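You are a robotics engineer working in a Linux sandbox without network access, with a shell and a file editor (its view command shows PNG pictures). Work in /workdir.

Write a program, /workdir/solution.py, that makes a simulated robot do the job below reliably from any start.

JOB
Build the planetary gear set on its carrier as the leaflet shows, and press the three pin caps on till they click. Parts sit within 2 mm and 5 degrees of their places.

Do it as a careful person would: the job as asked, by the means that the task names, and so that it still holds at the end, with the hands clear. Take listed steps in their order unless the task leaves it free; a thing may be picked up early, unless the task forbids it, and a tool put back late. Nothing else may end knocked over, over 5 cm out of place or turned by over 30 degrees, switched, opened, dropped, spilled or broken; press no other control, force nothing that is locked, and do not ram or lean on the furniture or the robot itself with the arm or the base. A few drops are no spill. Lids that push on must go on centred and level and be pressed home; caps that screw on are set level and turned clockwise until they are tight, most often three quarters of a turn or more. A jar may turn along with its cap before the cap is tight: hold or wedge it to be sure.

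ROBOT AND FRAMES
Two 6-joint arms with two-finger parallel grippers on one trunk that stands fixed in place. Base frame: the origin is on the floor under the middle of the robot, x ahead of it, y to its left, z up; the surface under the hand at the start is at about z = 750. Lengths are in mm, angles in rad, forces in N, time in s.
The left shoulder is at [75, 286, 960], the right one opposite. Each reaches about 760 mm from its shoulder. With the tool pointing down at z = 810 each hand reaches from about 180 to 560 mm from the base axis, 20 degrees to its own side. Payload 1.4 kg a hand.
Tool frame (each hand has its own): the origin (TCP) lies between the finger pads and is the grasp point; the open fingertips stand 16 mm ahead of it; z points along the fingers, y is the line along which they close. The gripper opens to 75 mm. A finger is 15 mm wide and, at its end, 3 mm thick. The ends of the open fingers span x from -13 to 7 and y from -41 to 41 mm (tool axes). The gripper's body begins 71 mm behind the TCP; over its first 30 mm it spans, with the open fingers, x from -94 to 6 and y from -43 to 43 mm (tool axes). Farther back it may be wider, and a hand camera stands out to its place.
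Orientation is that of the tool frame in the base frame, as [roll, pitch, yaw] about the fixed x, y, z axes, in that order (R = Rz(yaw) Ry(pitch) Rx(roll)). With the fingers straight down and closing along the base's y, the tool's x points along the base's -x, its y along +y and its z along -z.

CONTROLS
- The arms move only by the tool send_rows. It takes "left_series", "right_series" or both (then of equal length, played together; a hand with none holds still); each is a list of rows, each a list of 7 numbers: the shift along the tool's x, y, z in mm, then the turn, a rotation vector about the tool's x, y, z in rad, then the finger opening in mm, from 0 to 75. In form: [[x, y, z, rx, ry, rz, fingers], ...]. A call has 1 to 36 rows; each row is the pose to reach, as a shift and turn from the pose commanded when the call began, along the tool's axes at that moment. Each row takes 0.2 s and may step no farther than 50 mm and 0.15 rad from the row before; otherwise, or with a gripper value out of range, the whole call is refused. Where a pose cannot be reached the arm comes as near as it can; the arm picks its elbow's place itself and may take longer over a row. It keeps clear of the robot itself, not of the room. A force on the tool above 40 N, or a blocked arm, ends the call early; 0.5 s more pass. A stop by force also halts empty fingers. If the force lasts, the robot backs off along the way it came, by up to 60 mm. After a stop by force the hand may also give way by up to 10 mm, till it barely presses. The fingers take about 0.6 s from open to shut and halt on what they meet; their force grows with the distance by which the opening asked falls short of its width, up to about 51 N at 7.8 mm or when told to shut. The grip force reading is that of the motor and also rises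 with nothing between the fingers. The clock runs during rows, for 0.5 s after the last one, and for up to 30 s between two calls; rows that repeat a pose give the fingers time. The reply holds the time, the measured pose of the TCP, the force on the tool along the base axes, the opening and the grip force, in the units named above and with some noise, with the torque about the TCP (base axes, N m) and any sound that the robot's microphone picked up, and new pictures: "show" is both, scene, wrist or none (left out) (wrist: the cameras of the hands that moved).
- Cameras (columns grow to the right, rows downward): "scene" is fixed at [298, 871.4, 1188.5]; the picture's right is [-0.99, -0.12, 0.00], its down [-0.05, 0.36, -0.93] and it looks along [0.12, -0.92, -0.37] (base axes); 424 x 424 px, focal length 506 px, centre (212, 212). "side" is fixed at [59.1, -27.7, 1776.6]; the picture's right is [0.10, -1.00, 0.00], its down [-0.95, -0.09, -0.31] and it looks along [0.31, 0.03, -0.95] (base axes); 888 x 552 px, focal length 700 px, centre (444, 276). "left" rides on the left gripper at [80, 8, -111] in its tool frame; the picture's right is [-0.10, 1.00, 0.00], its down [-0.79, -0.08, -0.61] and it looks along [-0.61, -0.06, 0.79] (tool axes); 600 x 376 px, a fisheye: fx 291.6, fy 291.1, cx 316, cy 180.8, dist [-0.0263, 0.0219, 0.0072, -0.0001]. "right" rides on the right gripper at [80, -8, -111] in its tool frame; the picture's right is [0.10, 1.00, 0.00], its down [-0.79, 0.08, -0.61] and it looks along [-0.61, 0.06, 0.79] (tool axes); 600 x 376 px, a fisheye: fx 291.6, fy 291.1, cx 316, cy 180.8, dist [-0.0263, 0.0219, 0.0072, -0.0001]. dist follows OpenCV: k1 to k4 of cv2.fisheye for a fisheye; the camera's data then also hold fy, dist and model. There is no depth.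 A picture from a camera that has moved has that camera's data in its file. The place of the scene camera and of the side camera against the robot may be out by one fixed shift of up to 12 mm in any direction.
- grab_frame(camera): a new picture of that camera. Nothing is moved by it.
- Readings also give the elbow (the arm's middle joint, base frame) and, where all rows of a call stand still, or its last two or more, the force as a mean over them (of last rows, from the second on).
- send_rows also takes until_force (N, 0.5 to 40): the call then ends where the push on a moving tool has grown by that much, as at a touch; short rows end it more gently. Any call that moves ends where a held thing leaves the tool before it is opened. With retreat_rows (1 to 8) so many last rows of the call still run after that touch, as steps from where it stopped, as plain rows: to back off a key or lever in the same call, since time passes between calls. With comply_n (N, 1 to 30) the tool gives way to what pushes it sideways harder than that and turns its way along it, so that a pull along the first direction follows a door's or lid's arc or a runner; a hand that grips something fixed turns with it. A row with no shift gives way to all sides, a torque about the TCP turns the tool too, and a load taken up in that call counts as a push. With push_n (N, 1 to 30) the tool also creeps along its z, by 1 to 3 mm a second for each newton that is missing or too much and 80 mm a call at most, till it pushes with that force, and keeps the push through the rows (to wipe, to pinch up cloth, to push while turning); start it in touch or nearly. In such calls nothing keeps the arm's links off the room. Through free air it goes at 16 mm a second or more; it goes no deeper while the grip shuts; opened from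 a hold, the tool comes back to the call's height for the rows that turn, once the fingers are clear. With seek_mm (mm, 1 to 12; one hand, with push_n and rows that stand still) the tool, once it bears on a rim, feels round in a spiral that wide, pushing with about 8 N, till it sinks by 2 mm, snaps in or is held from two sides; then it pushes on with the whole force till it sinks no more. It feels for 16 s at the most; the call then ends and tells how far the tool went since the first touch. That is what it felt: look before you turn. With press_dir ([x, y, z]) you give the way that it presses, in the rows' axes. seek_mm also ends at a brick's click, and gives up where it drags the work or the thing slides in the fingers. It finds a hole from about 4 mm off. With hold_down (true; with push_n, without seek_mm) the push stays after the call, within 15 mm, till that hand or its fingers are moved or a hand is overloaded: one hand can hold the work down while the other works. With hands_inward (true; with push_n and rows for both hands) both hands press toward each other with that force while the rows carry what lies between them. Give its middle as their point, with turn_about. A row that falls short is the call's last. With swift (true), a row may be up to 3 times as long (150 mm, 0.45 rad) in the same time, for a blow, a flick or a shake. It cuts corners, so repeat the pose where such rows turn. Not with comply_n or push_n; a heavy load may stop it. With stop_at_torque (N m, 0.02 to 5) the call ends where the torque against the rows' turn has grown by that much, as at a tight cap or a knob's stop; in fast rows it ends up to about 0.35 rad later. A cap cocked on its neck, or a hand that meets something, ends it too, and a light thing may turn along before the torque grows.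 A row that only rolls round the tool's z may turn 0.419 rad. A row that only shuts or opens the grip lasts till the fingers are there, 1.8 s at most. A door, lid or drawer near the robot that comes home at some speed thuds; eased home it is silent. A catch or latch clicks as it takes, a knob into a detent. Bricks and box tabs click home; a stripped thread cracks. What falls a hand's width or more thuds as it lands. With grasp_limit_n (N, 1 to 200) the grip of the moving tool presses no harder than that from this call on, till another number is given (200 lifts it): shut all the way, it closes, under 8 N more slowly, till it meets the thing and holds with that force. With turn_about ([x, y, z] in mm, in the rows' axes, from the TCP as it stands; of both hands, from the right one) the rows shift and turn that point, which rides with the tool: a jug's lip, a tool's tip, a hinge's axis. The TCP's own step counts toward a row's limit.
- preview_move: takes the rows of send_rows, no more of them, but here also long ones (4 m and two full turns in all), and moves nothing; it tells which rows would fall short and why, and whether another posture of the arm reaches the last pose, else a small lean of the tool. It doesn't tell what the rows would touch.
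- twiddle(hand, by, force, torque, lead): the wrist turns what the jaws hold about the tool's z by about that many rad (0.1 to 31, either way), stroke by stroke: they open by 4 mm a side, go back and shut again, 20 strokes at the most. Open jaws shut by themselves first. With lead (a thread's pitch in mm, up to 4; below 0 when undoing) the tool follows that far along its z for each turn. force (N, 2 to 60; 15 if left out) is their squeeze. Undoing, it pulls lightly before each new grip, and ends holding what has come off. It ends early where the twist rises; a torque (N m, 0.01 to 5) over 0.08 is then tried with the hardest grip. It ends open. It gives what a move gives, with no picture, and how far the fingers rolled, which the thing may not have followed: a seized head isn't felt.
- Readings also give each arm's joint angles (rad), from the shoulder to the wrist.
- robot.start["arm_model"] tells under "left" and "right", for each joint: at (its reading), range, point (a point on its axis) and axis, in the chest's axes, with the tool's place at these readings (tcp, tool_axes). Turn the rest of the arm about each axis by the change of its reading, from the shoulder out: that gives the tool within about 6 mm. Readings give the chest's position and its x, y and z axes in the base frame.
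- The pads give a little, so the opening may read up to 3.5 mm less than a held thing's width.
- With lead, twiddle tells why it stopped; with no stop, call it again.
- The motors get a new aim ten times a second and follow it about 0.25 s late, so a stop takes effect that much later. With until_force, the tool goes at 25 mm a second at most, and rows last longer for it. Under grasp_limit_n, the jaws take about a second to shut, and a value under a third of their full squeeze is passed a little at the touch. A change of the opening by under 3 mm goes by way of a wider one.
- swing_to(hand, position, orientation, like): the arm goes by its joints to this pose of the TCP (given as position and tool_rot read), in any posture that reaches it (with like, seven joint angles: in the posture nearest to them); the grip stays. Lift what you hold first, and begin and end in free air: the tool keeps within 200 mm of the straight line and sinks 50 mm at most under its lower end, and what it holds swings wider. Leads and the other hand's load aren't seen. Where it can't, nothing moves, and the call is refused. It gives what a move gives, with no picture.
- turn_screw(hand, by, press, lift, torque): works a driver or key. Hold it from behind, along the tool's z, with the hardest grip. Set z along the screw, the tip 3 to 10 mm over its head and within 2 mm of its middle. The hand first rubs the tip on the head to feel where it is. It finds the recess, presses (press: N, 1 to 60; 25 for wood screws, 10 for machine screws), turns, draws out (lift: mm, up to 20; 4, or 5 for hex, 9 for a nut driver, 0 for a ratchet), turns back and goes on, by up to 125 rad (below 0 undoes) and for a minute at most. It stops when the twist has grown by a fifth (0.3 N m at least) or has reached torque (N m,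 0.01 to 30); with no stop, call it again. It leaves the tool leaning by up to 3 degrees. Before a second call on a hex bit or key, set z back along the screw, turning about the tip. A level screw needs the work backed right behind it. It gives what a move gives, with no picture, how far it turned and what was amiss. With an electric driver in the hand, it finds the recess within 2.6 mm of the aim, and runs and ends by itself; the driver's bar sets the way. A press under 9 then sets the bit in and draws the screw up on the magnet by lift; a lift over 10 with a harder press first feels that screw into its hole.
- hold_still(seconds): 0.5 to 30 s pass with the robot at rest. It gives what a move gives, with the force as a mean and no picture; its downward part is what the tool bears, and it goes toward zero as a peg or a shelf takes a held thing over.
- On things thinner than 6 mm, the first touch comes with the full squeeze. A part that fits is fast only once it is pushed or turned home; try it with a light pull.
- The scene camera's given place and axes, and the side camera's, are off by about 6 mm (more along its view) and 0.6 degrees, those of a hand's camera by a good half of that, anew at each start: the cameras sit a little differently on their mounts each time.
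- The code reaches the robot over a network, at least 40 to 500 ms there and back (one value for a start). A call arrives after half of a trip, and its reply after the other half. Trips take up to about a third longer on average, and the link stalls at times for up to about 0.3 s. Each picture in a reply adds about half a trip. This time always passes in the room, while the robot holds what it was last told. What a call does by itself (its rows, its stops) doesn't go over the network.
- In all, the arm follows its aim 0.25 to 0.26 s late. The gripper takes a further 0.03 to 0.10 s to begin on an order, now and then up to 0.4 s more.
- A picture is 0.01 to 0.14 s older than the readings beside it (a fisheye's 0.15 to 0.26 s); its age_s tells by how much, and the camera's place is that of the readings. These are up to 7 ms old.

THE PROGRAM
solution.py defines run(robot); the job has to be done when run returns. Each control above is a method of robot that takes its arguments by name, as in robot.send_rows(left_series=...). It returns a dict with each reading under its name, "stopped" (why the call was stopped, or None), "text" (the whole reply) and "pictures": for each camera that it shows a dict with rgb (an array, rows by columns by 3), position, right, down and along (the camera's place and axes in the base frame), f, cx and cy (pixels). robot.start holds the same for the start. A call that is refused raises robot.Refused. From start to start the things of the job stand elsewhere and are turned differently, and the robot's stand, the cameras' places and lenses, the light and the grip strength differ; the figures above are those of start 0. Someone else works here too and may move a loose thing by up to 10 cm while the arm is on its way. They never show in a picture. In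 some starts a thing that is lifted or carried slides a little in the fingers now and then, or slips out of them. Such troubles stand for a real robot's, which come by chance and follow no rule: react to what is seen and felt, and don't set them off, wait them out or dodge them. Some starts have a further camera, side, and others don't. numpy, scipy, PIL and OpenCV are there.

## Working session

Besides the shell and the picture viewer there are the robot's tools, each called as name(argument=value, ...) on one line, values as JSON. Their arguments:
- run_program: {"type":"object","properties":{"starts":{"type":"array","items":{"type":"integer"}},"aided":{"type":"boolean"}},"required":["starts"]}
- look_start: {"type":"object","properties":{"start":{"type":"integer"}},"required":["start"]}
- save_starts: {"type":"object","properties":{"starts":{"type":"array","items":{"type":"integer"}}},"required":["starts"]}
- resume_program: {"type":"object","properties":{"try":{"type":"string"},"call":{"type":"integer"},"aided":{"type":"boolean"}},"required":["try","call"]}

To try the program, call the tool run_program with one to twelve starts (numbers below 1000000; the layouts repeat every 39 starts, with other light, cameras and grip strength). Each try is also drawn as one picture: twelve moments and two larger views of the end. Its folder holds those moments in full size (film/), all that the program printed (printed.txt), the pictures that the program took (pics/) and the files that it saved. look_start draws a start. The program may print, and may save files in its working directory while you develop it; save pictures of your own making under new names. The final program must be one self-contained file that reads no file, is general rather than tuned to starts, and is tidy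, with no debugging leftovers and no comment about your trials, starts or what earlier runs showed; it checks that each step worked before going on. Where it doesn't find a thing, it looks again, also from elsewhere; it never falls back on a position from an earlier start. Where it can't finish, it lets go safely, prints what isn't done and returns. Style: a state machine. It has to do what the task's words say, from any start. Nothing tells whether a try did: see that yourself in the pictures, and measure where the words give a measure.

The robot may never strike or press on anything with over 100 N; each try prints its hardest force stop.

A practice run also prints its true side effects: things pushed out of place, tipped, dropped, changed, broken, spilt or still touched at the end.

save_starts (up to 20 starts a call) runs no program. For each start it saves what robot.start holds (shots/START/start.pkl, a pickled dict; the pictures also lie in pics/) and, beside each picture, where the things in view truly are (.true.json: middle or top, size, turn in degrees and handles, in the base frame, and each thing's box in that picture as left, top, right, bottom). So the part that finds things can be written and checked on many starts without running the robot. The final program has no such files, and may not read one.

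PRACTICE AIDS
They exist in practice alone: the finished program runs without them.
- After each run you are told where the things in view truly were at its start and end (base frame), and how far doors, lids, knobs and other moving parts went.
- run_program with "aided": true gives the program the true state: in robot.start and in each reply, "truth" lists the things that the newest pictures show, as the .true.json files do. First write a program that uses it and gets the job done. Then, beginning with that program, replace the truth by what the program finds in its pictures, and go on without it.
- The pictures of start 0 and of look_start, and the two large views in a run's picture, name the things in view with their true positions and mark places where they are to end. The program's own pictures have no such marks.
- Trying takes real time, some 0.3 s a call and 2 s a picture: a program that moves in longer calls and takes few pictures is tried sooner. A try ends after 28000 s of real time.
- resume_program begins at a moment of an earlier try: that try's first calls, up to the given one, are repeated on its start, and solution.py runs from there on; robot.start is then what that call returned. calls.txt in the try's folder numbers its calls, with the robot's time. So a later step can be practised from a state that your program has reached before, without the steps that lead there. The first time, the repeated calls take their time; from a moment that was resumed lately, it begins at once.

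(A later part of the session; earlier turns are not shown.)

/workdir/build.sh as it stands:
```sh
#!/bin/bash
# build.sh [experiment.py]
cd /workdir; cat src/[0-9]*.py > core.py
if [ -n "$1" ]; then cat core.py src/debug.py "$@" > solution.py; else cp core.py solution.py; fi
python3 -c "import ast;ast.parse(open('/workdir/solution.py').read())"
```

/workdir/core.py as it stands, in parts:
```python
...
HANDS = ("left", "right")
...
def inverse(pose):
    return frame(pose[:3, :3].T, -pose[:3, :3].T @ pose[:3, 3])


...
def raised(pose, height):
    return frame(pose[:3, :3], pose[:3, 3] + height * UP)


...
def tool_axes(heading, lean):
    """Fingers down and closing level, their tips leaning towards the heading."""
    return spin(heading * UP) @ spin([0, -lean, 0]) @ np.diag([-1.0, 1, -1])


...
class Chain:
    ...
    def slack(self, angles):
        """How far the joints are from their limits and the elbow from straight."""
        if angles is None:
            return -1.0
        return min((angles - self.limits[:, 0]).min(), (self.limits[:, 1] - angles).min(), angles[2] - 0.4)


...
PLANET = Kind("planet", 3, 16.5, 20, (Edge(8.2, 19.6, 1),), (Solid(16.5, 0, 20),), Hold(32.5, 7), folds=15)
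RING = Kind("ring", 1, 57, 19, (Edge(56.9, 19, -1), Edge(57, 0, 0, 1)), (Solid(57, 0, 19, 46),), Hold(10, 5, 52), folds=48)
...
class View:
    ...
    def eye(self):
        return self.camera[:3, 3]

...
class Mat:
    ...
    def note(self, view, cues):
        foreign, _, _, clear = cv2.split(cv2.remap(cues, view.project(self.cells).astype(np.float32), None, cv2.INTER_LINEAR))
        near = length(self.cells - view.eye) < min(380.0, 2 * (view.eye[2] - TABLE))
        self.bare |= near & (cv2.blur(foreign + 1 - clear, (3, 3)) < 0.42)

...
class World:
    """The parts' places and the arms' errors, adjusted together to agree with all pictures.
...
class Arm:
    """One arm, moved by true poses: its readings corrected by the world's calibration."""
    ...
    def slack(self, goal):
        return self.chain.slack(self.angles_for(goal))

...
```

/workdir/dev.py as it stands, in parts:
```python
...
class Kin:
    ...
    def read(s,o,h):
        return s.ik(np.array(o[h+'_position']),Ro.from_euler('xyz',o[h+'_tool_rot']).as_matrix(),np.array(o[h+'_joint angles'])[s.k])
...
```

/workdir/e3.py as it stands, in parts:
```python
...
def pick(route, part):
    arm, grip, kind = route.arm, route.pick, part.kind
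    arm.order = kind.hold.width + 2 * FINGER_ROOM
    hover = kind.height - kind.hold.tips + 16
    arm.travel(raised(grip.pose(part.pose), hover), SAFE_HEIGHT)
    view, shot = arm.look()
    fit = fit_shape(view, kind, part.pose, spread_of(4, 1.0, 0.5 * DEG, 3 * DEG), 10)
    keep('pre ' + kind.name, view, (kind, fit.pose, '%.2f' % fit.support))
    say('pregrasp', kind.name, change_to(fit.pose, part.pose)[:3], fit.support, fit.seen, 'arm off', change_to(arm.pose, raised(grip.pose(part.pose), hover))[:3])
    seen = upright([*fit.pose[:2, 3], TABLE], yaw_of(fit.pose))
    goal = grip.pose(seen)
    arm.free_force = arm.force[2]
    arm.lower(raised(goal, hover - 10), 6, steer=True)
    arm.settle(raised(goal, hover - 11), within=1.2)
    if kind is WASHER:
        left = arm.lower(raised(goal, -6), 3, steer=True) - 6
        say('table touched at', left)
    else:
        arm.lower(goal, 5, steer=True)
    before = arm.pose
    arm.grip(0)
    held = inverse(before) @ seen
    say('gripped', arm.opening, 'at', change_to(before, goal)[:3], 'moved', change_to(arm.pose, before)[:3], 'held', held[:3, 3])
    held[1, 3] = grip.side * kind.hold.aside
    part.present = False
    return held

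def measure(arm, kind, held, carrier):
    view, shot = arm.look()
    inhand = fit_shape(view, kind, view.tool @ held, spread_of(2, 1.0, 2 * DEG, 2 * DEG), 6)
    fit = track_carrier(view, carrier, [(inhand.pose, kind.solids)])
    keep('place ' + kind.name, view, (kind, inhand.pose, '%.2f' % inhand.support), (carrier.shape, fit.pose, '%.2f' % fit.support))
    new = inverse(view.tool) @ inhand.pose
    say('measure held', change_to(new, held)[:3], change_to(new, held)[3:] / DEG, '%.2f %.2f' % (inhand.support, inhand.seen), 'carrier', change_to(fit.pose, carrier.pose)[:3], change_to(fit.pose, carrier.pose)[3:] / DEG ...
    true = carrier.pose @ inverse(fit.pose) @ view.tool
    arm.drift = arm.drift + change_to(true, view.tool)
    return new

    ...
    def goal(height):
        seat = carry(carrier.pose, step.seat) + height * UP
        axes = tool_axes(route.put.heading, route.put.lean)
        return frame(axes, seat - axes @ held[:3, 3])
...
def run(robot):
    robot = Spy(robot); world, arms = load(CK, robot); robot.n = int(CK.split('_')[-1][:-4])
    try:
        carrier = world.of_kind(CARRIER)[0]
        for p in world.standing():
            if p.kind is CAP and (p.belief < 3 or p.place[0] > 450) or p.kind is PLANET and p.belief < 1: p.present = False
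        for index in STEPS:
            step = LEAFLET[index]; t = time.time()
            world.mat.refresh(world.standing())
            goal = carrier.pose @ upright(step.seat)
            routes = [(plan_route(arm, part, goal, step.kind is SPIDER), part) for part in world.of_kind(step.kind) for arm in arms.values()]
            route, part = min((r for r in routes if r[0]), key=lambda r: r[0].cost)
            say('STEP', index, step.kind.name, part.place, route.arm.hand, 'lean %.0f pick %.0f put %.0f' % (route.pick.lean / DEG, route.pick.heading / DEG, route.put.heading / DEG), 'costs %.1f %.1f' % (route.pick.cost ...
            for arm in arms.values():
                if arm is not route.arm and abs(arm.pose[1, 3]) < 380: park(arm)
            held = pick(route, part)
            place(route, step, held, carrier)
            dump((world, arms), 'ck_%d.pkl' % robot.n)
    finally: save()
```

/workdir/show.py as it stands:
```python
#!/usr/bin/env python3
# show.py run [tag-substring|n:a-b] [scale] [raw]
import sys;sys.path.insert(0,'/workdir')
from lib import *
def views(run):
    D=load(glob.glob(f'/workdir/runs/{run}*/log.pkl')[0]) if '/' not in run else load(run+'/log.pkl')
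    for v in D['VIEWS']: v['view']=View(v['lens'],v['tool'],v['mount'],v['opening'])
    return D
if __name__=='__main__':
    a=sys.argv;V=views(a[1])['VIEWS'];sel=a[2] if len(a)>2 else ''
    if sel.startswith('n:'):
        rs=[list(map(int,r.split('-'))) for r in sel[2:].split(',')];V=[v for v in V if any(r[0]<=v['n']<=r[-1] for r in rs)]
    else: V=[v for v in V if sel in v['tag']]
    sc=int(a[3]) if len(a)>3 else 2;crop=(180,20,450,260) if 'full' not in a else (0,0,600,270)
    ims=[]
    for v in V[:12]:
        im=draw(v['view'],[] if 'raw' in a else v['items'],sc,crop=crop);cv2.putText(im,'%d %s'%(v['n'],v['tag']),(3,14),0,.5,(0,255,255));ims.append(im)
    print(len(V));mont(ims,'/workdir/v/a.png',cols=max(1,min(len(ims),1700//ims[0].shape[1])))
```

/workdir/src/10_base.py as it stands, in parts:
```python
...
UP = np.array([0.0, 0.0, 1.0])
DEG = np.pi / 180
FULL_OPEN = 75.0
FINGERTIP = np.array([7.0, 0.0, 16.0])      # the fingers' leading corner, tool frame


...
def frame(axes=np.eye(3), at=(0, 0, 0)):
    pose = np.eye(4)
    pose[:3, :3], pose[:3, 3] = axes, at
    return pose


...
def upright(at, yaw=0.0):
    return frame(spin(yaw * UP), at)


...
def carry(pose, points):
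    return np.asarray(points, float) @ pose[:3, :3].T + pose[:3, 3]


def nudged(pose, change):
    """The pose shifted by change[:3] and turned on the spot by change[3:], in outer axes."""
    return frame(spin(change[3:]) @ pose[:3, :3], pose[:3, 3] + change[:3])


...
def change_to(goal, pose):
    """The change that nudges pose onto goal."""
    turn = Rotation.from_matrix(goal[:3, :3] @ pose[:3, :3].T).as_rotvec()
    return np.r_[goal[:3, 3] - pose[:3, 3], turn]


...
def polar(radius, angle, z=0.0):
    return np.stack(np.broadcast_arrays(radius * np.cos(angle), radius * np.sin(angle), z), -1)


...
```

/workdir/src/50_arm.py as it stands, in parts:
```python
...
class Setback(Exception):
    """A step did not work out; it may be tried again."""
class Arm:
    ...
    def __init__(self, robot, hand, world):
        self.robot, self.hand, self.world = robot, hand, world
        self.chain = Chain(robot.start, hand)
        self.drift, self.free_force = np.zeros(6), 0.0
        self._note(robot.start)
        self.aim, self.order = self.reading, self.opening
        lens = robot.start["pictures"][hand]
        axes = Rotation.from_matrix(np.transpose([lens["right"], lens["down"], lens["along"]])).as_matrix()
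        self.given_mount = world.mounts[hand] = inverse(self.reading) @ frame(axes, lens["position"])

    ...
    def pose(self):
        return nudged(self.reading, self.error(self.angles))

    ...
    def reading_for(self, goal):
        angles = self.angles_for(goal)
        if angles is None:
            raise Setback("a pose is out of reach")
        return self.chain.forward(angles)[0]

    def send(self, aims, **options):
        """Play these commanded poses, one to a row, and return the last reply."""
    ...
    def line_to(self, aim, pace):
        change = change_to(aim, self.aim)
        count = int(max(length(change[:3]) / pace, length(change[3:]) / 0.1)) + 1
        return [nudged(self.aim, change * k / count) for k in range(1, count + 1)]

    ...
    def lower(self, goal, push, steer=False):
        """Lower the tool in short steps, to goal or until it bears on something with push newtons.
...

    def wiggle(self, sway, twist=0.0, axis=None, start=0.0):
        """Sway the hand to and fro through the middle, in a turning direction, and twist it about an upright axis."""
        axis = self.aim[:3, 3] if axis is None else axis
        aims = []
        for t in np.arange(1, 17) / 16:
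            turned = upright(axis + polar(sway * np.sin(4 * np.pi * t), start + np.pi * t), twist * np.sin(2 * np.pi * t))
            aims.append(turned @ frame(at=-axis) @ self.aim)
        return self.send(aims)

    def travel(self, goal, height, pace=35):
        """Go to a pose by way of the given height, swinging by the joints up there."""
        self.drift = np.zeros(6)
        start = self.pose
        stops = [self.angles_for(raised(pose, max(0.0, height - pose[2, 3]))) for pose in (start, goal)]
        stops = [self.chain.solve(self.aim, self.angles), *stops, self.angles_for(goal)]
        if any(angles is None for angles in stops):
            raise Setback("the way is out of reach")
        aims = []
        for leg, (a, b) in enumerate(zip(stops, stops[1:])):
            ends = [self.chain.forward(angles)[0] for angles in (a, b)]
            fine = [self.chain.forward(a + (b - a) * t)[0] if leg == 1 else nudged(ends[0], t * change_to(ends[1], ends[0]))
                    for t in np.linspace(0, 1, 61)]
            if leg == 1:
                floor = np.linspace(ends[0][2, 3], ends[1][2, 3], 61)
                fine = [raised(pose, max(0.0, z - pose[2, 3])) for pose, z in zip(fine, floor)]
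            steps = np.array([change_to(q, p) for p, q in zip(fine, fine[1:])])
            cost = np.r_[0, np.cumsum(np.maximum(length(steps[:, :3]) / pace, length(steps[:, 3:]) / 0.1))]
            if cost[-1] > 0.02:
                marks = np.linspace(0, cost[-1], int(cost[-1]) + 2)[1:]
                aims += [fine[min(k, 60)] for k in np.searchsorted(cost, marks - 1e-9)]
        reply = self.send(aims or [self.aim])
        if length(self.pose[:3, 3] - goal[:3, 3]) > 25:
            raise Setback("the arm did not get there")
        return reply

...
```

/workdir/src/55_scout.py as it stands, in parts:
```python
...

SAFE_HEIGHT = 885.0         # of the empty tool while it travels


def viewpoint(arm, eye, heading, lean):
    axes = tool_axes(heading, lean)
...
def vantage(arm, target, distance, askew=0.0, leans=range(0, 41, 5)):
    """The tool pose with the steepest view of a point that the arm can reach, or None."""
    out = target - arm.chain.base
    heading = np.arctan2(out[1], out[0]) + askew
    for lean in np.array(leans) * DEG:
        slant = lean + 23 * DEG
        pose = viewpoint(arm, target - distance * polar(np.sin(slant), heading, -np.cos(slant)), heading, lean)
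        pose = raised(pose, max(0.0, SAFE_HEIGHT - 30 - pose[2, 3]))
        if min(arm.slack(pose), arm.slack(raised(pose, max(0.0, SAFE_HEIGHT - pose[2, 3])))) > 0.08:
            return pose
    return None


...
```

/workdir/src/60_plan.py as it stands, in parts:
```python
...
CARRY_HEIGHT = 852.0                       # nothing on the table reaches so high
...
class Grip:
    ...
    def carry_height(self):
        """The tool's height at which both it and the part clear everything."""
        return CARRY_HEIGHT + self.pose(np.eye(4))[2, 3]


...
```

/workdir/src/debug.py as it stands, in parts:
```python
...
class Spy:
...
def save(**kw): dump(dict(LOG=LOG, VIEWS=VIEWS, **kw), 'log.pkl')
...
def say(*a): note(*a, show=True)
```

resume_program(try="runs/007_start0", call=71)

```text
start 0: the program crashed; ended at 319 s after 121 calls; force stops 0; side effects: none; picture: runs/009_start0/film.png
truly, at the start (base frame, mm): pinion washer middle [392.0, -83.0, 751.0], turned -99.0 degrees; needle bearing middle [504.0, -131.0, 760.0], turned -38.0 degrees; planet pinion middle [560.0, -246.0, 760.0], turned -79.0 degrees; pinion washer middle [463.0, -180.0, 751.0], turned -120.0 degrees; needle bearing middle [204.0, -126.0, 760.0], turned -5.0 degrees; planet pinion middle [211.0, -218.0, 760.0], turned -166.0 degrees; pinion washer middle [326.0, -234.0, 751.0], turned -86.0 degrees; needle bearing middle [500.0, 2.0, 760.0], turned 76.0 degrees; planet pinion middle [256.0, -78.0, 760.0], turned -106.0 degrees; sun pinion middle [239.0, 54.0, 773.0], turned -108.0 degrees; ring gear middle [416.0, 252.0, 759.0], turned 133.0 degrees; carrier spider middle [247.0, 291.0, 758.0], turned 2.0 degrees; pin cap middle [388.0, -160.0, 755.0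], turned 136.0 degrees; pin cap middle [307.0, 70.0, 755.0], turned -159.0 degrees; pin cap middle [287.0, 125.0, 755.0], turned -6.0 degrees; planet carrier middle [395.0, 65.0, 786.0], turned -90.0 degrees
truly, at the end (base frame, mm): pinion washer middle [367.0, 81.0, 781.0], turned -18.0 degrees; needle bearing middle [504.0, -131.0, 760.0], turned -38.0 degrees; planet pinion middle [560.0, -246.0, 760.0], turned -79.0 degrees; pinion washer middle [424.0, 82.0, 781.0], turned -89.0 degrees; needle bearing middle [204.0, -126.0, 760.0], turned -5.0 degrees; planet pinion middle [211.0, -218.0, 760.0], turned -166.0 degrees; pinion washer middle [395.0, 32.0, 781.0], turned -65.0 degrees; needle bearing middle [500.0, 2.0, 760.0], turned 76.0 degrees; planet pinion middle [256.0, -78.0, 760.0], turned -106.0 degrees; sun pinion middle [239.0, 54.0, 773.0], turned -108.0 degrees; ring gear middle [416.0, 252.0, 759.0], turned 133.0 degrees; carrier spider middle [247.0, 291.0, 758.0], turned 2.0 degrees; pin cap middle [388.0, -160.0, 755.0], turned 136.0 degrees; pin cap middle [307.0, 70.0, 755.0], turned -159.0 degrees; pin cap middle [287.0, 125.0, 755.0], turned -6.0 degrees; planet carrier middle [395.0, 65.0, 786.0], turned -90.0 degrees
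0.81 carrier [-0.26  0.23 -0.08] [ 0.01 -0.04  0.32] 0.74 0.46
170 wiggled to [ 1.06 -0.2  23.34] [-0.4 -0.4  7.4]
171 lowered to 22.8 [ 0.78 -0.01 22.8 ] [-0.1  0.6  9.4]
172 measure held [-0.19  0.14  0.11] [-0.83 -0.23  0.15] 0.78 0.81 carrier [-0.05 -0.01 -0.24] [-0.04  0.03 -0.18] 0.76 0.46
173 wiggled to [ 0.19  0.38 23.15] [1.2 1.3 8.7]
174 lowered to 22.7 [ 0.81 -0.22 22.78] [ 0.9  0.8 11.3]
175 measure held [-0.14  0.14  0.07] [-0.52 -0.05  0.1 ] 0.69 0.81 carrier [ 0.04 -0.36 -0.14] [ 0.02 -0.03 -0.02] 0.78 0.46
176 wiggled to [ 0.71  0.26 22.82] [-3.4 -2.7 11.5]
177 lowered to 22.5 [ 0.82  0.17 22.66] [-2.1 -0.1 13.4]
178 measure held [-0.26  0.19  0.15] [-0.76 -0.01  0.14] 0.76 0.81 carrier [-0.09  0.17 -0.42] [ 0.02 -0.01  0.15] 0.76 0.46
179 wiggled to [ 0.43  0.51 23.11] [-3.4 -2.4 10.8]
180 lowered to 22.7 [ 0.43  0.51 22.88] [-2.2 -2.2 13.2]
181 measure held [-0.3   0.2   0.21] [-0.67  0.24  0.13] 0.69 0.81 carrier [-0.39  0.44 -0.16] [-0.01 -0.02  0.07] 0.79 0.46
182 wiggled to [ 0.51 -0.14 23.05] [-5.5 -4.1 12.9]
183 lowered to 22.8 [ 1.41 -0.54 22.96] [-2.3 -1.9 15.6]
184 measure held [-0.27  0.19  0.2 ] [-0.44  0.18  0.08] 0.79 0.83 carrier [ 0.76 -0.49 -0.06] [-0.01  0.05 -0.04] 0.81 0.46
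185 wiggled to [ 0.56 -0.06 22.94] [-4.6 -4.7 13.8]
186 lowered to 22.6 [ 0.24  0.34 22.85] [-4.  -3.5 15.8]
187 measure held [-0.28  0.25  0.1 ] [-0.73  0.53  0.14] 0.77 0.83 carrier [-0.4   0.52 -0.23] [-0.03 -0.01 -0.06] 0.78 0.46
188 wiggled to [ 0.39 -0.4  23.17] [-3.2 -2.1 17. ]
189 measure held [-0.32  0.21  0.14] [-0.52  0.74  0.1 ] 0.63 0.83 carrier [-0.29  0.2   0.06] [ 0.04 -0.01  0.13] 0.77 0.46
192 STEP 3 bearing [ 212.32 -122.19] left lean 0 pick 290 put 330 costs 0.0 0.0 took 1.2
Traceback (most recent call last):
  File "solution.py", line 1201, in run
    if arm is not route.arm and abs(arm.pose[1, 3]) < 380: park(arm)
                                                           ~~~~^^^^^
  File "solution.py", line 1116, in park
    arm.travel(frame(tool_axes(s * 30 * DEG, 10 * DEG), [280, s * 420, 1000]), 950)
    ~~~~~~~~~~^^^^^^^^^^^^^^^^^^^^^^^^^^^^^^^^^^^^^^^^^^^^^^^^^^^^^^^^^^^^^^^^^^^^^
  File "solution.py", line 869, in travel
    raise Setback("the way is out of reach")
<run_path>.Setback: the way is out of reach
```

```bash
cd /workdir && cat runs/009_start0/notes.txt | cut -c1-170 | head -120; ls runs/009_start0; python3 show.py 009 n:80-192 2
```

```text
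0 STEP 0 washer [ 472.33 -171.54] right lean 20 pick 20 put 50 costs 0.0 0.3 took 1.4
73 pregrasp washer [ 1.   -0.82 -1.05] 0.7777777777777778 1.0 arm off [ 2.64 -0.5   4.75]
74 lower [0.06 0.62 8.99] [ 0.   -0.33  0.01] lead [-2.21 -0.03 -4.03] lag 0.0 [ 1.8  0.6 -0.2]
75 lower [-1.54  0.52  2.29] [-0.19  0.33  0.03] lead [-0.65 -0.36 -2.33] lag 0.0 [-2.2 -0.3  1.5]
76 lower [-0.84  0.02  0.69] [-0.11  0.11  0.03] lead [-0.27 -0.23 -2.73] lag 0.4 [-1.1 -0.4  0.7]
76 settle [-0.83  0.01  1.68] [-0.11  0.11  0.03] lead [-0.27 -0.23 -2.73] [-1.1 -0.4  0.7]
77 settle [-1.13 -0.19 -0.62] [-0.09  0.24 -0.07] lead [ 0.7  -0.03 -1.78] [-0.8 -0.7  0.7]
78 lower [1.46 1.04 8.6 ] [ 0.   -0.33  0.01] lead [-1.08 -1.15 -3.08] lag 1.3 [ 2.5  0.6 -0.1]
79 lower [1.16 0.34 7.5 ] [ 0.05 -0.32 -0.09] lead [-1.8  -1.18 -6.98] lag 5.2 [-1.2 -1.   3.9]
79 table touched at 1.5049420851488549
80 gripped 22.1 at [1.08 0.39 1.59] moved [ 0.52 -1.21  0.1 ] held [ 7.05  0.02 17.68]
82 measure held [ 0.5  -0.31  0.16] [ 0.14  1.89 -0.05] 0.66 0.89 carrier [-0.15  1.1   0.77] [ 0.21 -0.13 -0.06] 0.73 0.79
83 lower [-0.06 -1.94  6.88] [-0.23  0.03 -0.07] lead [-1.35  1.43 -1.08] lag 0.0 [0.6 0.1 0.3]
84 lower [-0.16  0.56  4.28] [ 0.02 -0.03  0.02] lead [-1.2   0.29 -3.48] lag 2.4 [ 0.3 -0.3 -0.5]
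85 lower [-0.56  0.16  0.88] [-0.07  0.04  0.08] lead [-0.69  0.3  -3.5 ] lag 2.4 [ 1.2 -0.6  0.3]
86 lower [-0.56 -0.14 -1.62] [-0.16  0.12 -0.03] lead [-0.29  0.49 -3.  ] lag 1.9 [-0.1 -0.8  0.9]
87 measure held [ 0.58 -0.38  0.04] [ 0.43  1.78 -0.16] 0.64 0.89 carrier [-0.61  0.7   0.07] [-0.04 -0.06  0.19] 0.72 0.76
87 settle [ 0.09 -1.14  0.28] [ 0.02  0.17 -0.22] lead [-0.25  0.51 -2.92] [-0.1 -0.3  0.1]
88 settle [ 0.74 -0.51  0.15] [ 0.07 -0.12  0.02] lead [-0.97  0.8  -3.02] [3.4 3.6 0.5]
89 settle [ 0.04 -0.41 -1.65] [-0.1   0.02  0.14] lead [-0.86  1.1  -1.33] [-1.7 -1.3 -0.6]
90 settle [-0.36 -0.11 -1.45] [-0.1   0.02  0.14] lead [-0.48  1.13 -0.21] [ 0.  -1.1  0.1]
91 lower [-0.42  0.48  2.44] [-0.1   0.02  0.02] lead [-0.16  0.62 -2.15] lag 1.9 [0.9 0.8 0.4]
92 lower [0.18 0.68 1.44] [-0.01 -0.05  0.02] lead [-0.46  0.08 -3.15] lag 2.9 [ 0.7  0.4 -0.1]
93 lower [ 0.68  0.38 -1.26] [-0.01 -0.05  0.02] lead [-1.08 -0.09 -2.45] lag 2.2 [-0.1 -0.4  0.1]
94 lower [ 0.54  1.11 34.28] [ 0.12 -0.16  0.14] lead [-0.58 -0.99 -4.05] lag 1.6 [3.3 4.  0.1]
95 lower [ 1.64 -0.69 28.18] [-0.01 -0.05 -0.09] lead [-1.68  0.81 -2.95] lag 0.5 [1.7 1.6 1.2]
96 lower [ 0.54  0.51 24.58] [ 0.03 -0.08  0.02] lead [-0.58 -0.39 -4.35] lag 1.9 [-0.6 -0.8  1.2]
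97 lower [ 0.94 -0.09 19.78] [ 0.16 -0.19 -0.03] lead [-0.98  0.21 -4.55] lag 2.1 [0.7 0.6 0.3]
98 lower [ 0.34  0.91 14.98] [ 0.12 -0.16  0.02] lead [-0.38 -0.79 -4.75] lag 2.3 [0.7 0.8 0.7]
99 lower [0.94 0.21 9.88] [ 0.07 -0.12 -0.03] lead [-0.98 -0.09 -4.65] lag 2.2 [ 0.3 -0.6  0.1]
100 lower [0.94 0.41 4.28] [-0.01 -0.05 -0.03] lead [-0.98 -0.29 -4.05] lag 1.6 [-0.8  0.5  1.5]
101 lower [0.94 0.91 4.38] [ 0.12 -0.16  0.02] lead [-0.98 -0.79 -7.57] lag 5.1 [1.3 1.5 2.5]
102 lower [ 2.04 -0.19  3.68] [ 0.03 -0.08 -0.15] lead [ -2.08   0.31 -10.37] lag 7.9 [-0.4 -1.3  5. ]
102 lowered to -0.3 [ 2.02 -0.19 -0.27] [-0.4 -1.3  5. ]
103 measure held [-0.    0.52  0.18] [-0.29  0.72  0.13] 0.45 0.89 carrier [ 0.62 -0.01 -0.34] [ 0.07  0.16 -0.17] 0.74 0.81
106 STEP 1 washer [398.96 -78.21] right lean 10 pick 30 put 110 costs 0.0 0.6 took 0.7
108 pregrasp washer [ 1.4   0.23 -0.99] 0.746031746031746 1.0 arm off [-0.85  1.13  2.75]
109 lower [-1.6  -0.86  7.69] [-0.16 -0.07  0.12] lead [ 1.75 -0.   -2.14] lag 0.0 [-0.2 -0.4  0.8]
110 lower [-0.7  -0.06  1.99] [-0.14  0.14  0.02] lead [ 1.97 -0.2  -1.44] lag 0.0 [-1.9 -1.2  0.4]
111 lower [ 0.1   0.44 -0.21] [-0.24  0.08 -0.11] lead [ 1.66 -0.65 -1.24] lag 0.0 [-1.6 -0.7  0. ]
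111 settle [0.11 0.43 0.79] [-0.24  0.08 -0.11] lead [ 1.66 -0.65 -1.24] [-1.6 -0.7  0. ]
112 lower [2.01 0.26 8.92] [-0.12  0.09 -0.21] lead [-0.28 -0.81 -1.44] lag 0.2 [-1.6 -1.9  0.3]
113 lower [2.61 1.86 7.62] [ 0.45 -0.31 -0.17] lead [-2.29 -2.59 -5.14] lag 3.9 [ 0.3 -0.8  2.6]
114 lower [2.51 1.96 7.52] [ 0.35 -0.37 -0.07] lead [ -2.19  -2.69 -10.04] lag 8.8 [ 0.4 -0.4  6.4]
114 table touched at 1.519903963255274
115 gripped 22.3 at [2.43 2.   1.68] moved [ 1.23 -1.51  0.05] held [ 6.44 -0.56 17.78]
117 measure held [0.19 0.29 0.13] [-0.14  0.93  0.03] 0.64 0.87 carrier [-2.32  1.14  0.46] [0.26 0.18 0.06] 0.69 0.82
118 lower [-0.26 -2.18  4.72] [-0.7   0.1   0.07] lead [-1.21  1.1   1.51] lag 0.0 [1.4 1.7 0.4]
119 lower [-1.56 -0.88  2.12] [-0.67  0.18  0.48] lead [0.27 1.33 0.34] lag 1.2 [-0.6 -0.9 -1.4]
120 lower [-1.06  0.02 -3.38] [-0.03 -0.07  0.3 ] lead [0.86 1.04 3.84] lag 0.0 [ 0.8  1.5 -0.4]
121 measure held [-0.18  0.55  0.38] [ 1.67  2.03 -0.31] 0.47 0.87 carrier [0.78 0.01 0.36] [ 0.05 -0.01  0.02] 0.68 0.74
121 settle [-1.39  0.96 -1.81] [-0.06  0.14  0.25] lead [0.09 0.43 3.73] [ 0.5  1.5 -0.3]
122 settle [-1.47 -0.35 -1.41] [-0.12  0.04 -0.11] lead [1.28 0.97 4.78] [-0.1  0.4 -0.4]
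123 settle [-0.37  1.05  0.19] [ 0.39 -0.19 -0.16] lead [ 1.35 -0.15  4.31] [1.4 1.8 0.3]
124 settle [-0.27  0.35  2.49] [ 0.3  -0.1  -0.15] lead [ 1.55 -0.29  1.86] [-0.2  0.7  0.4]
125 settle [0.63 1.45 4.29] [ 0.29 -0.23  0.35] lead [ 0.86 -1.68 -1.74] [-1.6 -1.6  0.1]
126 settle [0.73 1.25 1.69] [ 0.03 -0.02  0.16] lead [ 0.26 -2.64 -1.94] [2.  1.9 0.5]
128 lower [ 0.14 -2.61 34.54] [-0.38  0.25  0.05] lead [0.67 0.06 1.81] lag 2.0 [1.1 2.6 0. ]
129 lower [ 0.44 -1.91 32.34] [-0.14  0.1   0.02] lead [ 0.37 -0.64 -0.99] lag 4.8 [ 0.   0.7 -0.5]
130 lower [ 1.24 -0.91 29.84] [ 0.03 -0.02 -0.01] lead [-0.43 -1.64 -3.49] lag 7.3 [-0.5 -0.1 -0.3]
131 lower [ 0.24 -1.41 23.34] [ 0.03 -0.02  0.05] lead [ 0.57 -1.14 -1.99] lag 5.8 [0.7 0.7 0.4]
132 lower [ 0.24 -1.51 19.64] [ 0.03 -0.02  0.05] lead [ 0.57 -1.04 -3.29] lag 7.1 [-1.6 -1.6 -0.1]
133 lower [ 0.34 -1.41 15.44] [-0.01  0.09  0.01] lead [ 0.47 -1.14 -4.09] lag 7.9 [-0.2 -1.5  1. ]
134 lower [ 0.44 -1.31  9.04] [-0.01  0.09  0.01] lead [ 0.37 -1.24 -2.69] lag 6.5 [0.7 1.4 1. ]
135 lower [ 0.44 -1.01  6.04] [-0.01  0.09  0.01] lead [ 0.37 -1.54 -4.69] lag 8.5 [-0.7  0.   0.5]
136 lower [ 0.54 -0.91  4.14] [-0.01  0.09  0.01] lead [ 0.27 -1.64 -7.62] lag 11.4 [0.2 0.2 2.5]
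137 lower [ 0.54 -1.01  4.14] [-0.01  0.09  0.01] lead [  0.27  -1.54 -10.93] lag 14.7 [-0.9  0.2  3.8]
138 lower [ 0.34 -0.91  3.94] [ 0.15 -0.03 -0.13] lead [  0.47  -1.64 -14.04] lag 17.8 [-0.8  1.   4.8]
138 lowered to -0.1 [ 0.33 -0.88 -0.02] [-0.8  1.   4.8]
139 measure held [ 0.45 -0.6  -0.01] [-0.19  0.42  0.05] 0.47 0.87 carrier [ 0.88 -0.53 -0.29] [-0.07  0.06 -0.27] 0.65 0.79
142 STEP 2 washer [ 335.31 -229.08] right lean 10 pick 60 put 80 costs 0.2 0.4 took 0.4
144 pregrasp washer [ 0.6  -0.65 -1.23] 0.7777777777777778 1.0 arm off [3.23 2.03 1.82]
145 lower [-0.89 -0.61  7.83] [ 0.11 -0.23  0.13] lead [-1.55 -0.63 -2.05] lag 0.3 [-0.1  0.3  1.4]
146 lower [-2.39 -0.61  2.03] [-0.29  0.59 -0.04] lead [ 0.57 -0.2  -1.25] lag 0.0 [-0.8 -0.1  1.2]
147 lower [-0.19 -0.61  0.83] [-0.19  0.07 -0.09] lead [ 0.04  0.22 -2.05] lag 0.8 [-0.9  0.1 -0.3]
148 lower [ 1.01 -0.31 -2.07] [-0.06 -0.4  -0.02] lead [-1.02  0.35 -1.15] lag 0.0 [ 1.3 -0.5 -0.8]
148 settle [ 1.02 -0.31 -1.08] [-0.06 -0.4  -0.02] lead [-1.02  0.35 -1.15] [ 1.3 -0.5 -0.8]
149 lower [0.23 0.52 8.99] [-0.12 -0.16  0.12] lead [-0.91 -0.29 -3.35] lag 2.2 [0.8 0.4 0.1]
150 lower [0.03 0.32 6.99] [-0.12 -0.16  0.12] lead [-0.87 -0.45 -6.35] lag 5.2 [-0.3 -1.   5.9]
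150 table touched at 0.9899499792743427
151 gripped 22.3 at [-0.05  0.38  1.07] moved [-1.49 -0.23  0.25] held [ 3.42 -0.17 17.72]
153 measure held [0.46 0.11 0.15] [ 1.65  0.97 -0.29] 0.77 0.84 carrier [-0.69  0.51  0.65] [-0.02 -0.06 -0.23] 0.72 0.53
154 lower [0.68 0.55 9.2 ] [ 0.16 -0.1   0.21] lead [ 0.5  -1.75 -3.11] lag 1.0 [-0.7 -0.1  0.2]
155 lower [-0.02  0.15  3.7 ] [0.01 0.04 0.22] lead [ 0.72 -1.73 -2.61] lag 0.5 [0.4 0.9 0.2]
156 lower [-0.52  0.35  0.6 ] [-0.01 -0.07  0.15] lead [ 1.23 -2.03 -2.47] lag 0.4 [-2.7 -2.8  0.2]
157 measure held [0.33 0.   0.41] [ 0.79  0.47 -0.14] 0.76 0.81 carrier [ 0.99 -0.22  0.08] [ 0.18  0.3  -0.39] 0.75 0.42
157 settle [-0.13  0.28  2.92] [-0.14 -0.25  0.24] lead [-0.03 -1.42 -2.97] [-1.  -0.8 -1.1]
158 settle [-0.3  -0.51 -0.08] [-0.02 -0.4   0.2 ] lead [ 0.24 -0.86 -2.01] [4.2 3.5 0.3]
159 lower [-0.96 -0.92  1.71] [-0.2  -0.08  0.07] lead [ 1.12 -0.09 -2.93] lag 0.9 [-1.4 -1.2 -0.1]
160 lower [ 0.24  0.18 -1.49] [-0.25 -0.07 -0.05] lead [ 0.59 -0.55 -1.73] lag 0.0 [-5.4 -4.3 -0.4]
161 lower [ 0.59 -0.1  33.53] [-0.25 -0.07 -0.05] lead [ 0.59 -0.45 -2.83] lag 1.1 [-1.  -0.6 -0.7]
162 lower [ 0.49  0.2  29.83] [-0.2  -0.08 -0.05] lead [ 0.69 -0.75 -4.13] lag 2.4 [ 2.2  2.1 -0.1]
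163 lower [ 0.69 -0.2  26.93] [-0.25 -0.07 -0.16] lead [ 0.49 -0.35 -6.23] lag 4.5 [ 0.1 -0.4  3.1]
164 lower [ 0.79 -0.2  26.73] [-0.25 -0.07 -0.16] lead [  0.39  -0.35 -11.03] lag 9.3 [ 0.1 -0.4  4.3]
165 lower [ 0.79 -0.2  26.43] [-0.25 -0.07 -0.16] lead [  0.39  -0.35 -15.73] lag 14.0 [-0.5 -0.2  6.1]
165 lowered to 22.4 [ 0.55 -0.07 22.46] [-0.5 -0.2  6.1]
166 measure held [-0.08  0.15 -0.04] [ 0.28 -0.1  -0.05] 0.67 0.83 carrier [-0.22 -0.02 -0.56] [-0.02 -0.12  0.55] 0.73 0.46
167 wiggled to [ 0.44  0.23 23.16] [-1.2 -0.9  5.2]
168 lower [ 0.88 -0.02 26.87] [ 0.04 -0.07 -0.78] lead [  0.29  -0.55 -20.63] lag 4.8 [-0.8 -0.4  6.9]
168 lowered to 22.9 [ 0.66  0.12 22.95] [-0.8 -0.4  6.9]
169 measure held [-0.3   0.12  0.19] [-0.36  0.52  0.07] 0.69 0.81 carrier [-0.26  0.23 -0.08] [ 0.01 -0.04  0.32] 0.74 0.46
170 wiggled to [ 1.06 -0.2  23.34] [-0.4 -0.4  7.4]
171 lower [ 0.98 -0.16 26.75] [-0.08  0.05 -1.32] lead [  0.29  -0.65 -25.43] lag 4.5 [-0.1  0.6  9.4]
171 lowered to 22.8 [ 0.78 -0.01 22.8 ] [-0.1  0.6  9.4]
172 measure held [-0.19  0.14  0.11] [-0.83 -0.23  0.15] 0.78 0.81 carrier [-0.05 -0.01 -0.24] [-0.04  0.03 -0.18] 0.76 0.46
173 wiggled to [ 0.19  0.38 23.15] [1.2 1.3 8.7]
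174 lower [ 1.01 -0.37 26.66] [ 0.23 -0.14 -1.27] lead [  0.39  -0.45 -30.13] lag 4.6 [ 0.9  0.8 11.3]
174 lowered to 22.7 [ 0.81 -0.22 22.78] [ 0.9  0.8 11.3]
175 measure held [-0.14  0.14  0.07] [-0.52 -0.05  0.1 ] 0.69 0.81 carrier [ 0.04 -0.36 -0.14] [ 0.02 -0.03 -0.02] 0.78 0.46
176 wiggled to [ 0.71  0.26 22.82] [-3.4 -2.7 11.5]
177 lower [ 1.01  0.   26.51] [ 0.4  -0.33 -1.45] lead [  0.39  -0.45 -34.83] lag 4.8 [-2.1 -0.1 13.4]
177 lowered to 22.5 [ 0.82  0.17 22.66] [-2.1 -0.1 13.4]
178 measure held [-0.26  0.19  0.15] [-0.76 -0.01  0.14] 0.76 0.81 carrier [-0.09  0.17 -0.42] [ 0.02 -0.01  0.15] 0.76 0.46
179 wiggled to [ 0.43  0.51 23.11] [-3.4 -2.4 10.8]
180 lower [ 0.63  0.34 26.74] [ 0.4  -0.2  -1.58] lead [  0.79  -0.95 -39.63] lag 4.8 [-2.2 -2.2 13.2]
180 lowered to 22.7 [ 0.43  0.51 22.88] [-2.2 -2.2 13.2]
181 measure held [-0.3   0.2   0.21] [-0.67  0.24  0.13] 0.69 0.81 carrier [-0.39  0.44 -0.16] [-0.01 -0.02  0.07] 0.79 0.46
182 wiggled to [ 0.51 -0.14 23.05] [-5.5 -4.1 12.9]
183 lower [ 1.58 -0.71 26.78] [ 0.39 -0.29 -1.77] lead [  0.19  -0.35 -44.53] lag 4.9 [-2.3 -1.9 15.6]
183 lowered to 22.8 [ 1.41 -0.54 22.96] [-2.3 -1.9 15.6]
calls.txt
ck_106.pkl
ck_142.pkl
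ck_192.pkl
film
film.png
log.pkl
notes.txt
pics
printed.txt
solution.py
22
```

```bash
cd /workdir && python3 - <<'E'
s=open('src/50_arm.py').read()
a=s.index('    def wiggle(');b=s.index('    def travel(')
s=s[:a]+'''    def wiggle(self, offset, sway, twist=0.0, pivot=(0, 0, 0), rows=12):
        """Move by offset, swaying through the middle in ever new directions and twisting about an upright axis.

        That frees the joints from their friction and lets a part find its way in. The axis
        goes through the pivot, a point in the tool's frame.
        """
        axis, aims = carry(self.aim, pivot), []
        for row in range(1, rows + 1):
            self.sway_angle += 17 * DEG
            aside = polar(sway * np.sin(row * np.pi / 3), self.sway_angle)
            turned = upright(axis + aside + np.multiply(offset, row / rows), twist * np.sin(2 * np.pi * row / rows))
            aims.append(turned @ frame(at=-axis) @ self.aim)
        if self.send(aims)["stopped"]:
            raise Setback("the hand was stopped")

    def ease(self, goal, push, sway, twist=0.0, pivot=(0, 0, 0)):
        """Wiggle down to goal, or until the tool bears on something. Returns its height over goal."""
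        wanted, lag = self.reading_for(goal), 0.0
        while True:
            height = self.reading[2, 3] - wanted[2, 3]
            if height < 0.7 or lag > 12 + push or (lag > 2 and self.force[2] - self.free_force > push):
                return height
            drop = np.clip(height, 3.0, 7.0)
            self.wiggle(-drop * UP, sway, twist, pivot)
            lag = max(0.0, lag + drop - (wanted[2, 3] + height - self.reading[2, 3]))
            note("ease", change_to(self.reading, wanted)[:3], change_to(self.reading, wanted)[3:] / DEG, "lead", change_to(self.aim, self.reading)[:3], "lag %.1f" % lag, self.force)

'''+s[b:]
s=s.replace("self.drift, self.free_force = np.zeros(6), 0.0","self.drift, self.free_force, self.sway_angle = np.zeros(6), 0.0, 0.0")
open('src/50_arm.py','w').write(s)
s=open('src/55_scout.py').read()
s=s.replace("SAFE_HEIGHT = 885.0         # of the empty tool while it travels\n\n\n","")
s=s.replace("SAFE_HEIGHT - 30","SAFE_HEIGHT - 15")
open('src/55_scout.py','w').write(s)
s=open('src/10_base.py').read()
s=s.replace("FULL_OPEN = 75.0\n","FULL_OPEN = 75.0\nSAFE_HEIGHT = 872.0                         # of the empty tool while it travels\n")
open('src/10_base.py','w').write(s)
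s=open('src/60_plan.py').read()
s=s.replace("return CARRY_HEIGHT + self.pose(np.eye(4))[2, 3]","return max(SAFE_HEIGHT, CARRY_HEIGHT + self.pose(np.eye(4))[2, 3])")
open('src/60_plan.py','w').write(s)
s=open('e3.py').read()
s=s.replace("[280, s * 420, 1000]), 950)","[280, s * 420, 1000]), SAFE_HEIGHT)")
a=s.index("    arm.free_force = arm.force[2]\n    arm.lower(goal(entry + 6)");b=s.index("    measure(arm, kind, held, carrier)\n    arm.grip")
s=s[:a]+'''    arm.free_force = arm.force[2]
    arm.wiggle(change_to(goal(entry + 6), arm.pose)[:3], 2.5)
    held = measure(arm, kind, first, carrier)
    lead = change_to(arm.aim, arm.reading)
    say('lead', lead[:3], lead[3:] / DEG)
    lead *= 0.7
    start = entry + 4
    for attempt in range(7):
        arm.send(arm.line_to(nudged(arm.reading_for(goal(start)), lead), 4))
        twist = {PLANET: 8, RING: 3}.get(kind, 0) * DEG * (attempt > 0)
        left = arm.ease(goal(-3), 3 + attempt, 2.5 + 0.3 * attempt, twist, held[:3, 3]) - 3
        say('lowered to %.1f' % left, change_to(arm.pose, goal(0))[:3], arm.force)
        if left < 2.5: break
        held = measure(arm, kind, held, carrier)
        start = left + 4
'''+s[b:]
s=s.replace("robot.n = int(CK.split('_')[-1][:-4])","robot.n = int(CK.split('_')[-1][:-4]); [setattr(a, 'sway_angle', 0.0) for a in arms.values()]")
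open('e3.py','w').write(s)
E
cat > cfg.py <<'E'
CK='/workdir/runs/009_start0/ck_142.pkl'; STEPS=range(2,8)
E
./build.sh e3.py cfg.py; sed -n '70,73p;141,143p' runs/009_start0/calls.txt
```

```text
70 142.8 s send_rows
71 146.6 s send_rows
72 151.4 s send_rows
73 152.1 s send_rows
141 237.1 s send_rows
142 237.9 s send_rows
143 242.2 s send_rows
```

resume_program(try="runs/009_start0", call=142)

```text
start 0: the program crashed; ended at 300 s after 28 calls; force stops 0; side effects: none; picture: runs/010_start0/film.png
truly, at the start (base frame, mm): pinion washer middle [392.0, -83.0, 751.0], turned -99.0 degrees; needle bearing middle [504.0, -131.0, 760.0], turned -38.0 degrees; planet pinion middle [560.0, -246.0, 760.0], turned -79.0 degrees; pinion washer middle [463.0, -180.0, 751.0], turned -120.0 degrees; needle bearing middle [204.0, -126.0, 760.0], turned -5.0 degrees; planet pinion middle [211.0, -218.0, 760.0], turned -166.0 degrees; pinion washer middle [326.0, -234.0, 751.0], turned -86.0 degrees; needle bearing middle [500.0, 2.0, 760.0], turned 76.0 degrees; planet pinion middle [256.0, -78.0, 760.0], turned -106.0 degrees; sun pinion middle [239.0, 54.0, 773.0], turned -108.0 degrees; ring gear middle [416.0, 252.0, 759.0], turned 133.0 degrees; carrier spider middle [247.0, 291.0, 758.0], turned 2.0 degrees; pin cap middle [388.0, -160.0, 755.0], turned 136.0 degrees; pin cap middle [307.0, 70.0, 755.0], turned -159.0 degrees; pin cap middle [287.0, 125.0, 755.0], turned -6.0 degrees; planet carrier middle [395.0, 65.0, 786.0], turned -90.0 degrees
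truly, at the end (base frame, mm): pinion washer middle [367.0, 81.0, 781.0], turned -18.0 degrees; needle bearing middle [504.0, -131.0, 760.0], turned -38.0 degrees; planet pinion middle [560.0, -246.0, 760.0], turned -79.0 degrees; pinion washer middle [424.0, 82.0, 781.0], turned -89.0 degrees; needle bearing middle [204.0, -126.0, 760.0], turned -5.0 degrees; planet pinion middle [211.0, -218.0, 760.0], turned -166.0 degrees; pinion washer middle [395.0, 32.0, 781.0], turned -67.0 degrees; needle bearing middle [500.0, 2.0, 760.0], turned 76.0 degrees; planet pinion middle [256.0, -78.0, 760.0], turned -106.0 degrees; sun pinion middle [239.0, 54.0, 773.0], turned -108.0 degrees; ring gear middle [416.0, 252.0, 759.0], turned 133.0 degrees; carrier spider middle [247.0, 291.0, 758.0], turned 2.0 degrees; pin cap middle [388.0, -160.0, 755.0], turned 136.0 degrees; pin cap middle [307.0, 70.0, 755.0], turned -159.0 degrees; pin cap middle [287.0, 125.0, 755.0], turned -6.0 degrees; red plug middle [260.0, -412.0, 758.0], turned 0.0 degrees
0 STEP 2 washer [ 335.31 -229.08] right lean 10 pick 60 put 80 costs 0.2 0.4 took 0.4
144 pregrasp washer [ 0.47 -0.14 -0.87] 0.6666666666666666 1.0 arm off [2.18 0.82 2.89]
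150 table touched at 0.9867782471576447
151 gripped 22.3 at [-0.12 -0.44  1.07] moved [-1.49  0.99  0.18] held [ 2.69  0.14 17.85]
153 measure held [1.14 0.05 0.25] [ 0.82  0.3  -0.15] 0.81 0.83 carrier [-0.56  0.42  0.38] [ 0.18  0.05 -0.41] 0.71 0.59
155 measure held [1.13 0.06 0.12] [ 0.23  0.12 -0.04] 0.65 0.81 carrier [0.24 0.16 0.04] [0.06 0.   0.13] 0.73 0.43
155 lead [ 0.52 -0.55 -0.74] [-0.15 -0.19 -0.16]
164 lowered to 0.7 [-0.43  0.01  0.78] [-2.6 -2.9  3.5]
165 measure held [ 0.05  0.18 -0.16] [ 0.13  0.52 -0.02] 0.52 0.83 carrier [-0.3   0.82  0.15] [-0.03  0.12  0.12] 0.69 0.38
168 STEP 3 bearing [ 212.32 -122.19] left lean 0 pick 290 put 330 costs 0.0 0.0 took 1.1
   [170] {} left hand out of reach, approached as far as the arm can: row 23 (row 23: the arm would meet the robot's body; short by 21.0 mm and 0.0 rad)
Traceback (most recent call last):
  File "solution.py", line 1220, in run
    held = pick(route, part)
  File "solution.py", line 1138, in pick
    arm.travel(raised(grip.pose(part.pose), hover), SAFE_HEIGHT)
    ~~~~~~~~~~^^^^^^^^^^^^^^^^^^^^^^^^^^^^^^^^^^^^^^^^^^^^^^^^^^
  File "solution.py", line 904, in travel
    raise Setback("the arm did not get there")
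<run_path>.Setback: the arm did not get there
```

```bash
cd /workdir && tail -12 runs/010_start0/notes.txt | cut -c1-170; cat > e4.py <<'E'
def run(robot):
    robot = Spy(robot); world = World(); arms = {h: Arm(robot, h, world) for h in HANDS}
    arms['right'].travel(frame(tool_axes(-30 * DEG, 10 * DEG), [280, -420, 1000]), 950)
    arm = arms['left']; R = []
    arm.travel(frame(tool_axes(-20 * DEG, 0), [300, 100, 900]), 950)
    def preview(poses):
        rows = [[*map(float, change_to(inverse(arm.aim) @ p, np.eye(4))), 30.] for p in poses]
        return robot.r.preview_move(left_series=rows)
    k = 0
    for y in (-120, 60, 200, 330):
        for heading in (-120, -90, -70, -45, 0, 45, 90):
            for lean in (0, 20):
                res = []
                for x in (175, 190, 205, 220, 240, 270):
                    T = frame(tool_axes(heading * DEG, lean * DEG), [x, y, 768])
                    if arm.slack(T) < .05 or arm.slack(raised(T, 110)) < .02: res.append('-'); continue
                    o = preview([raised(T, 125), raised(T, 50), T]); k += 1
                    if k in (1, 5, 30): print(o)
                    R.append((x, y, heading, lean, o))
                    t = o['text']; ok = 'short' not in t
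                    res.append('ok' if ok else 'X')
                    if ok: break
                note(y, heading, lean, res)
    save(R=R)
E
./build.sh e4.py
```

```text
155 lead [ 0.52 -0.55 -0.74] [-0.15 -0.19 -0.16]
157 ease [-0.21 -0.83 36.04] [-0.11  0.07  0.14] lead [ 0.96  0.25 -1.65] lag 0.0 [-0.3 -1.1  0.2]
158 ease [ 0.39 -0.23 27.54] [-0.2   0.2  -0.08] lead [ 0.36 -0.35 -0.15] lag 0.0 [ 0.8  1.6 -0.7]
159 ease [-0.51 -0.53 18.74] [-0.16  0.08  0.02] lead [ 1.26 -0.05  1.65] lag 0.0 [-1.  -0.8 -0.2]
160 ease [-0.01 -0.03 15.74] [-0.16  0.08  0.02] lead [ 0.76 -0.55 -2.35] lag 4.0 [-0.5  0.9  0.5]
161 ease [ 0.19 -0.23  8.94] [-0.16  0.08  0.02] lead [ 0.56 -0.35 -2.55] lag 4.2 [-0.3 -0.7 -0.9]
162 ease [-0.31  0.27  4.24] [-0.05  0.06  0.02] lead [ 1.06 -0.85 -4.85] lag 6.5 [0.9 1.8 2.1]
163 ease [-0.31  0.57  4.34] [-0.06  0.    0.01] lead [ 1.06 -1.15 -9.18] lag 10.8 [3.1 2.9 2.6]
164 ease [-0.41 -0.03  3.74] [ 0.18 -0.27 -0.02] lead [  1.16  -0.55 -12.92] lag 14.6 [-2.6 -2.9  3.5]
164 lowered to 0.7 [-0.43  0.01  0.78] [-2.6 -2.9  3.5]
165 measure held [ 0.05  0.18 -0.16] [ 0.13  0.52 -0.02] 0.52 0.83 carrier [-0.3   0.82  0.15] [-0.03  0.12  0.12] 0.69 0.38
168 STEP 3 bearing [ 212.32 -122.19] left lean 0 pick 290 put 330 costs 0.0 0.0 took 1.1
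```

run_program(starts=[0])

```text
start 0: the program ran to its end; ended at 19 s after 180 calls; force stops 0; side effects: none; picture: runs/011_start0/film.png
truly, at the start (base frame, mm): pinion washer middle [392.0, -83.0, 751.0], turned -99.0 degrees; needle bearing middle [504.0, -131.0, 760.0], turned -38.0 degrees; planet pinion middle [560.0, -246.0, 760.0], turned -79.0 degrees; pinion washer middle [463.0, -180.0, 751.0], turned -120.0 degrees; needle bearing middle [204.0, -126.0, 760.0], turned -5.0 degrees; planet pinion middle [211.0, -218.0, 760.0], turned -166.0 degrees; pinion washer middle [326.0, -234.0, 751.0], turned -86.0 degrees; needle bearing middle [500.0, 2.0, 760.0], turned 76.0 degrees; planet pinion middle [256.0, -78.0, 760.0], turned -106.0 degrees; sun pinion middle [239.0, 54.0, 773.0], turned -108.0 degrees; ring gear middle [416.0, 252.0, 759.0], turned 133.0 degrees; carrier spider middle [247.0, 291.0, 758.0], turned 2.0 degrees; pin cap middle [388.0, -160.0, 755.0], turned 136.0 degrees; pin cap middle [307.0, 70.0, 755.0], turned -159.0 degrees; pin cap middle [287.0, 125.0, 755.0], turned -6.0 degrees; planet carrier middle [395.0, 65.0, 786.0], turned -90.0 degrees
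truly, at the end (base frame, mm): pinion washer middle [392.0, -83.0, 751.0], turned -99.0 degrees; needle bearing middle [504.0, -131.0, 760.0], turned -38.0 degrees; planet pinion middle [560.0, -246.0, 760.0], turned -79.0 degrees; pinion washer middle [463.0, -180.0, 751.0], turned -120.0 degrees; needle bearing middle [204.0, -126.0, 760.0], turned -5.0 degrees; planet pinion middle [211.0, -218.0, 760.0], turned -166.0 degrees; pinion washer middle [326.0, -234.0, 751.0], turned -86.0 degrees; needle bearing middle [500.0, 2.0, 760.0], turned 76.0 degrees; planet pinion middle [256.0, -78.0, 760.0], turned -106.0 degrees; sun pinion middle [239.0, 54.0, 773.0], turned -108.0 degrees; ring gear middle [416.0, 252.0, 759.0], turned 133.0 degrees; carrier spider middle [247.0, 291.0, 758.0], turned 2.0 degrees; pin cap middle [388.0, -160.0, 755.0], turned 136.0 degrees; pin cap middle [307.0, 70.0, 755.0], turned -159.0 degrees; pin cap middle [287.0, 125.0, 755.0], turned -6.0 degrees; planet carrier middle [395.0, 65.0, 786.0], turned -90.0 degrees
{'stopped': None, 'text': "left hand would fall short: row 2, 3 (row 2: the arm would meet the robot's body; short by 61.0 mm and 0.0 rad; no clear posture reaches the last pose from here)", 'left hand would fall short': "row 2, 3 (row 2: the arm would meet the robot's body; short by 61.0 mm and 0.0 rad; no clear posture reaches the last pose from here)", 'pictures': {}}
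{'stopped': None, 'text': 'every row is in reach', 'every row is in reach': '', 'pictures': {}}
{'stopped': None, 'text': "left hand would fall short: row 3 (row 3: the arm would meet the robot's body; short by 25.0 mm and 0.0 rad; no clear posture reaches the last pose from here; it does with the tool turned by [0.0, 0.262, 0.0] rad about the base axes)", 'left hand would fall short': "row 3 (row 3: the arm would meet the robot's body; short by 25.0 mm and 0.0 rad; no clear posture reaches the last pose from here; it does with the tool turned by [0.0, 0.262, 0.0] rad about the base axes)", 'pictures': {}}
```

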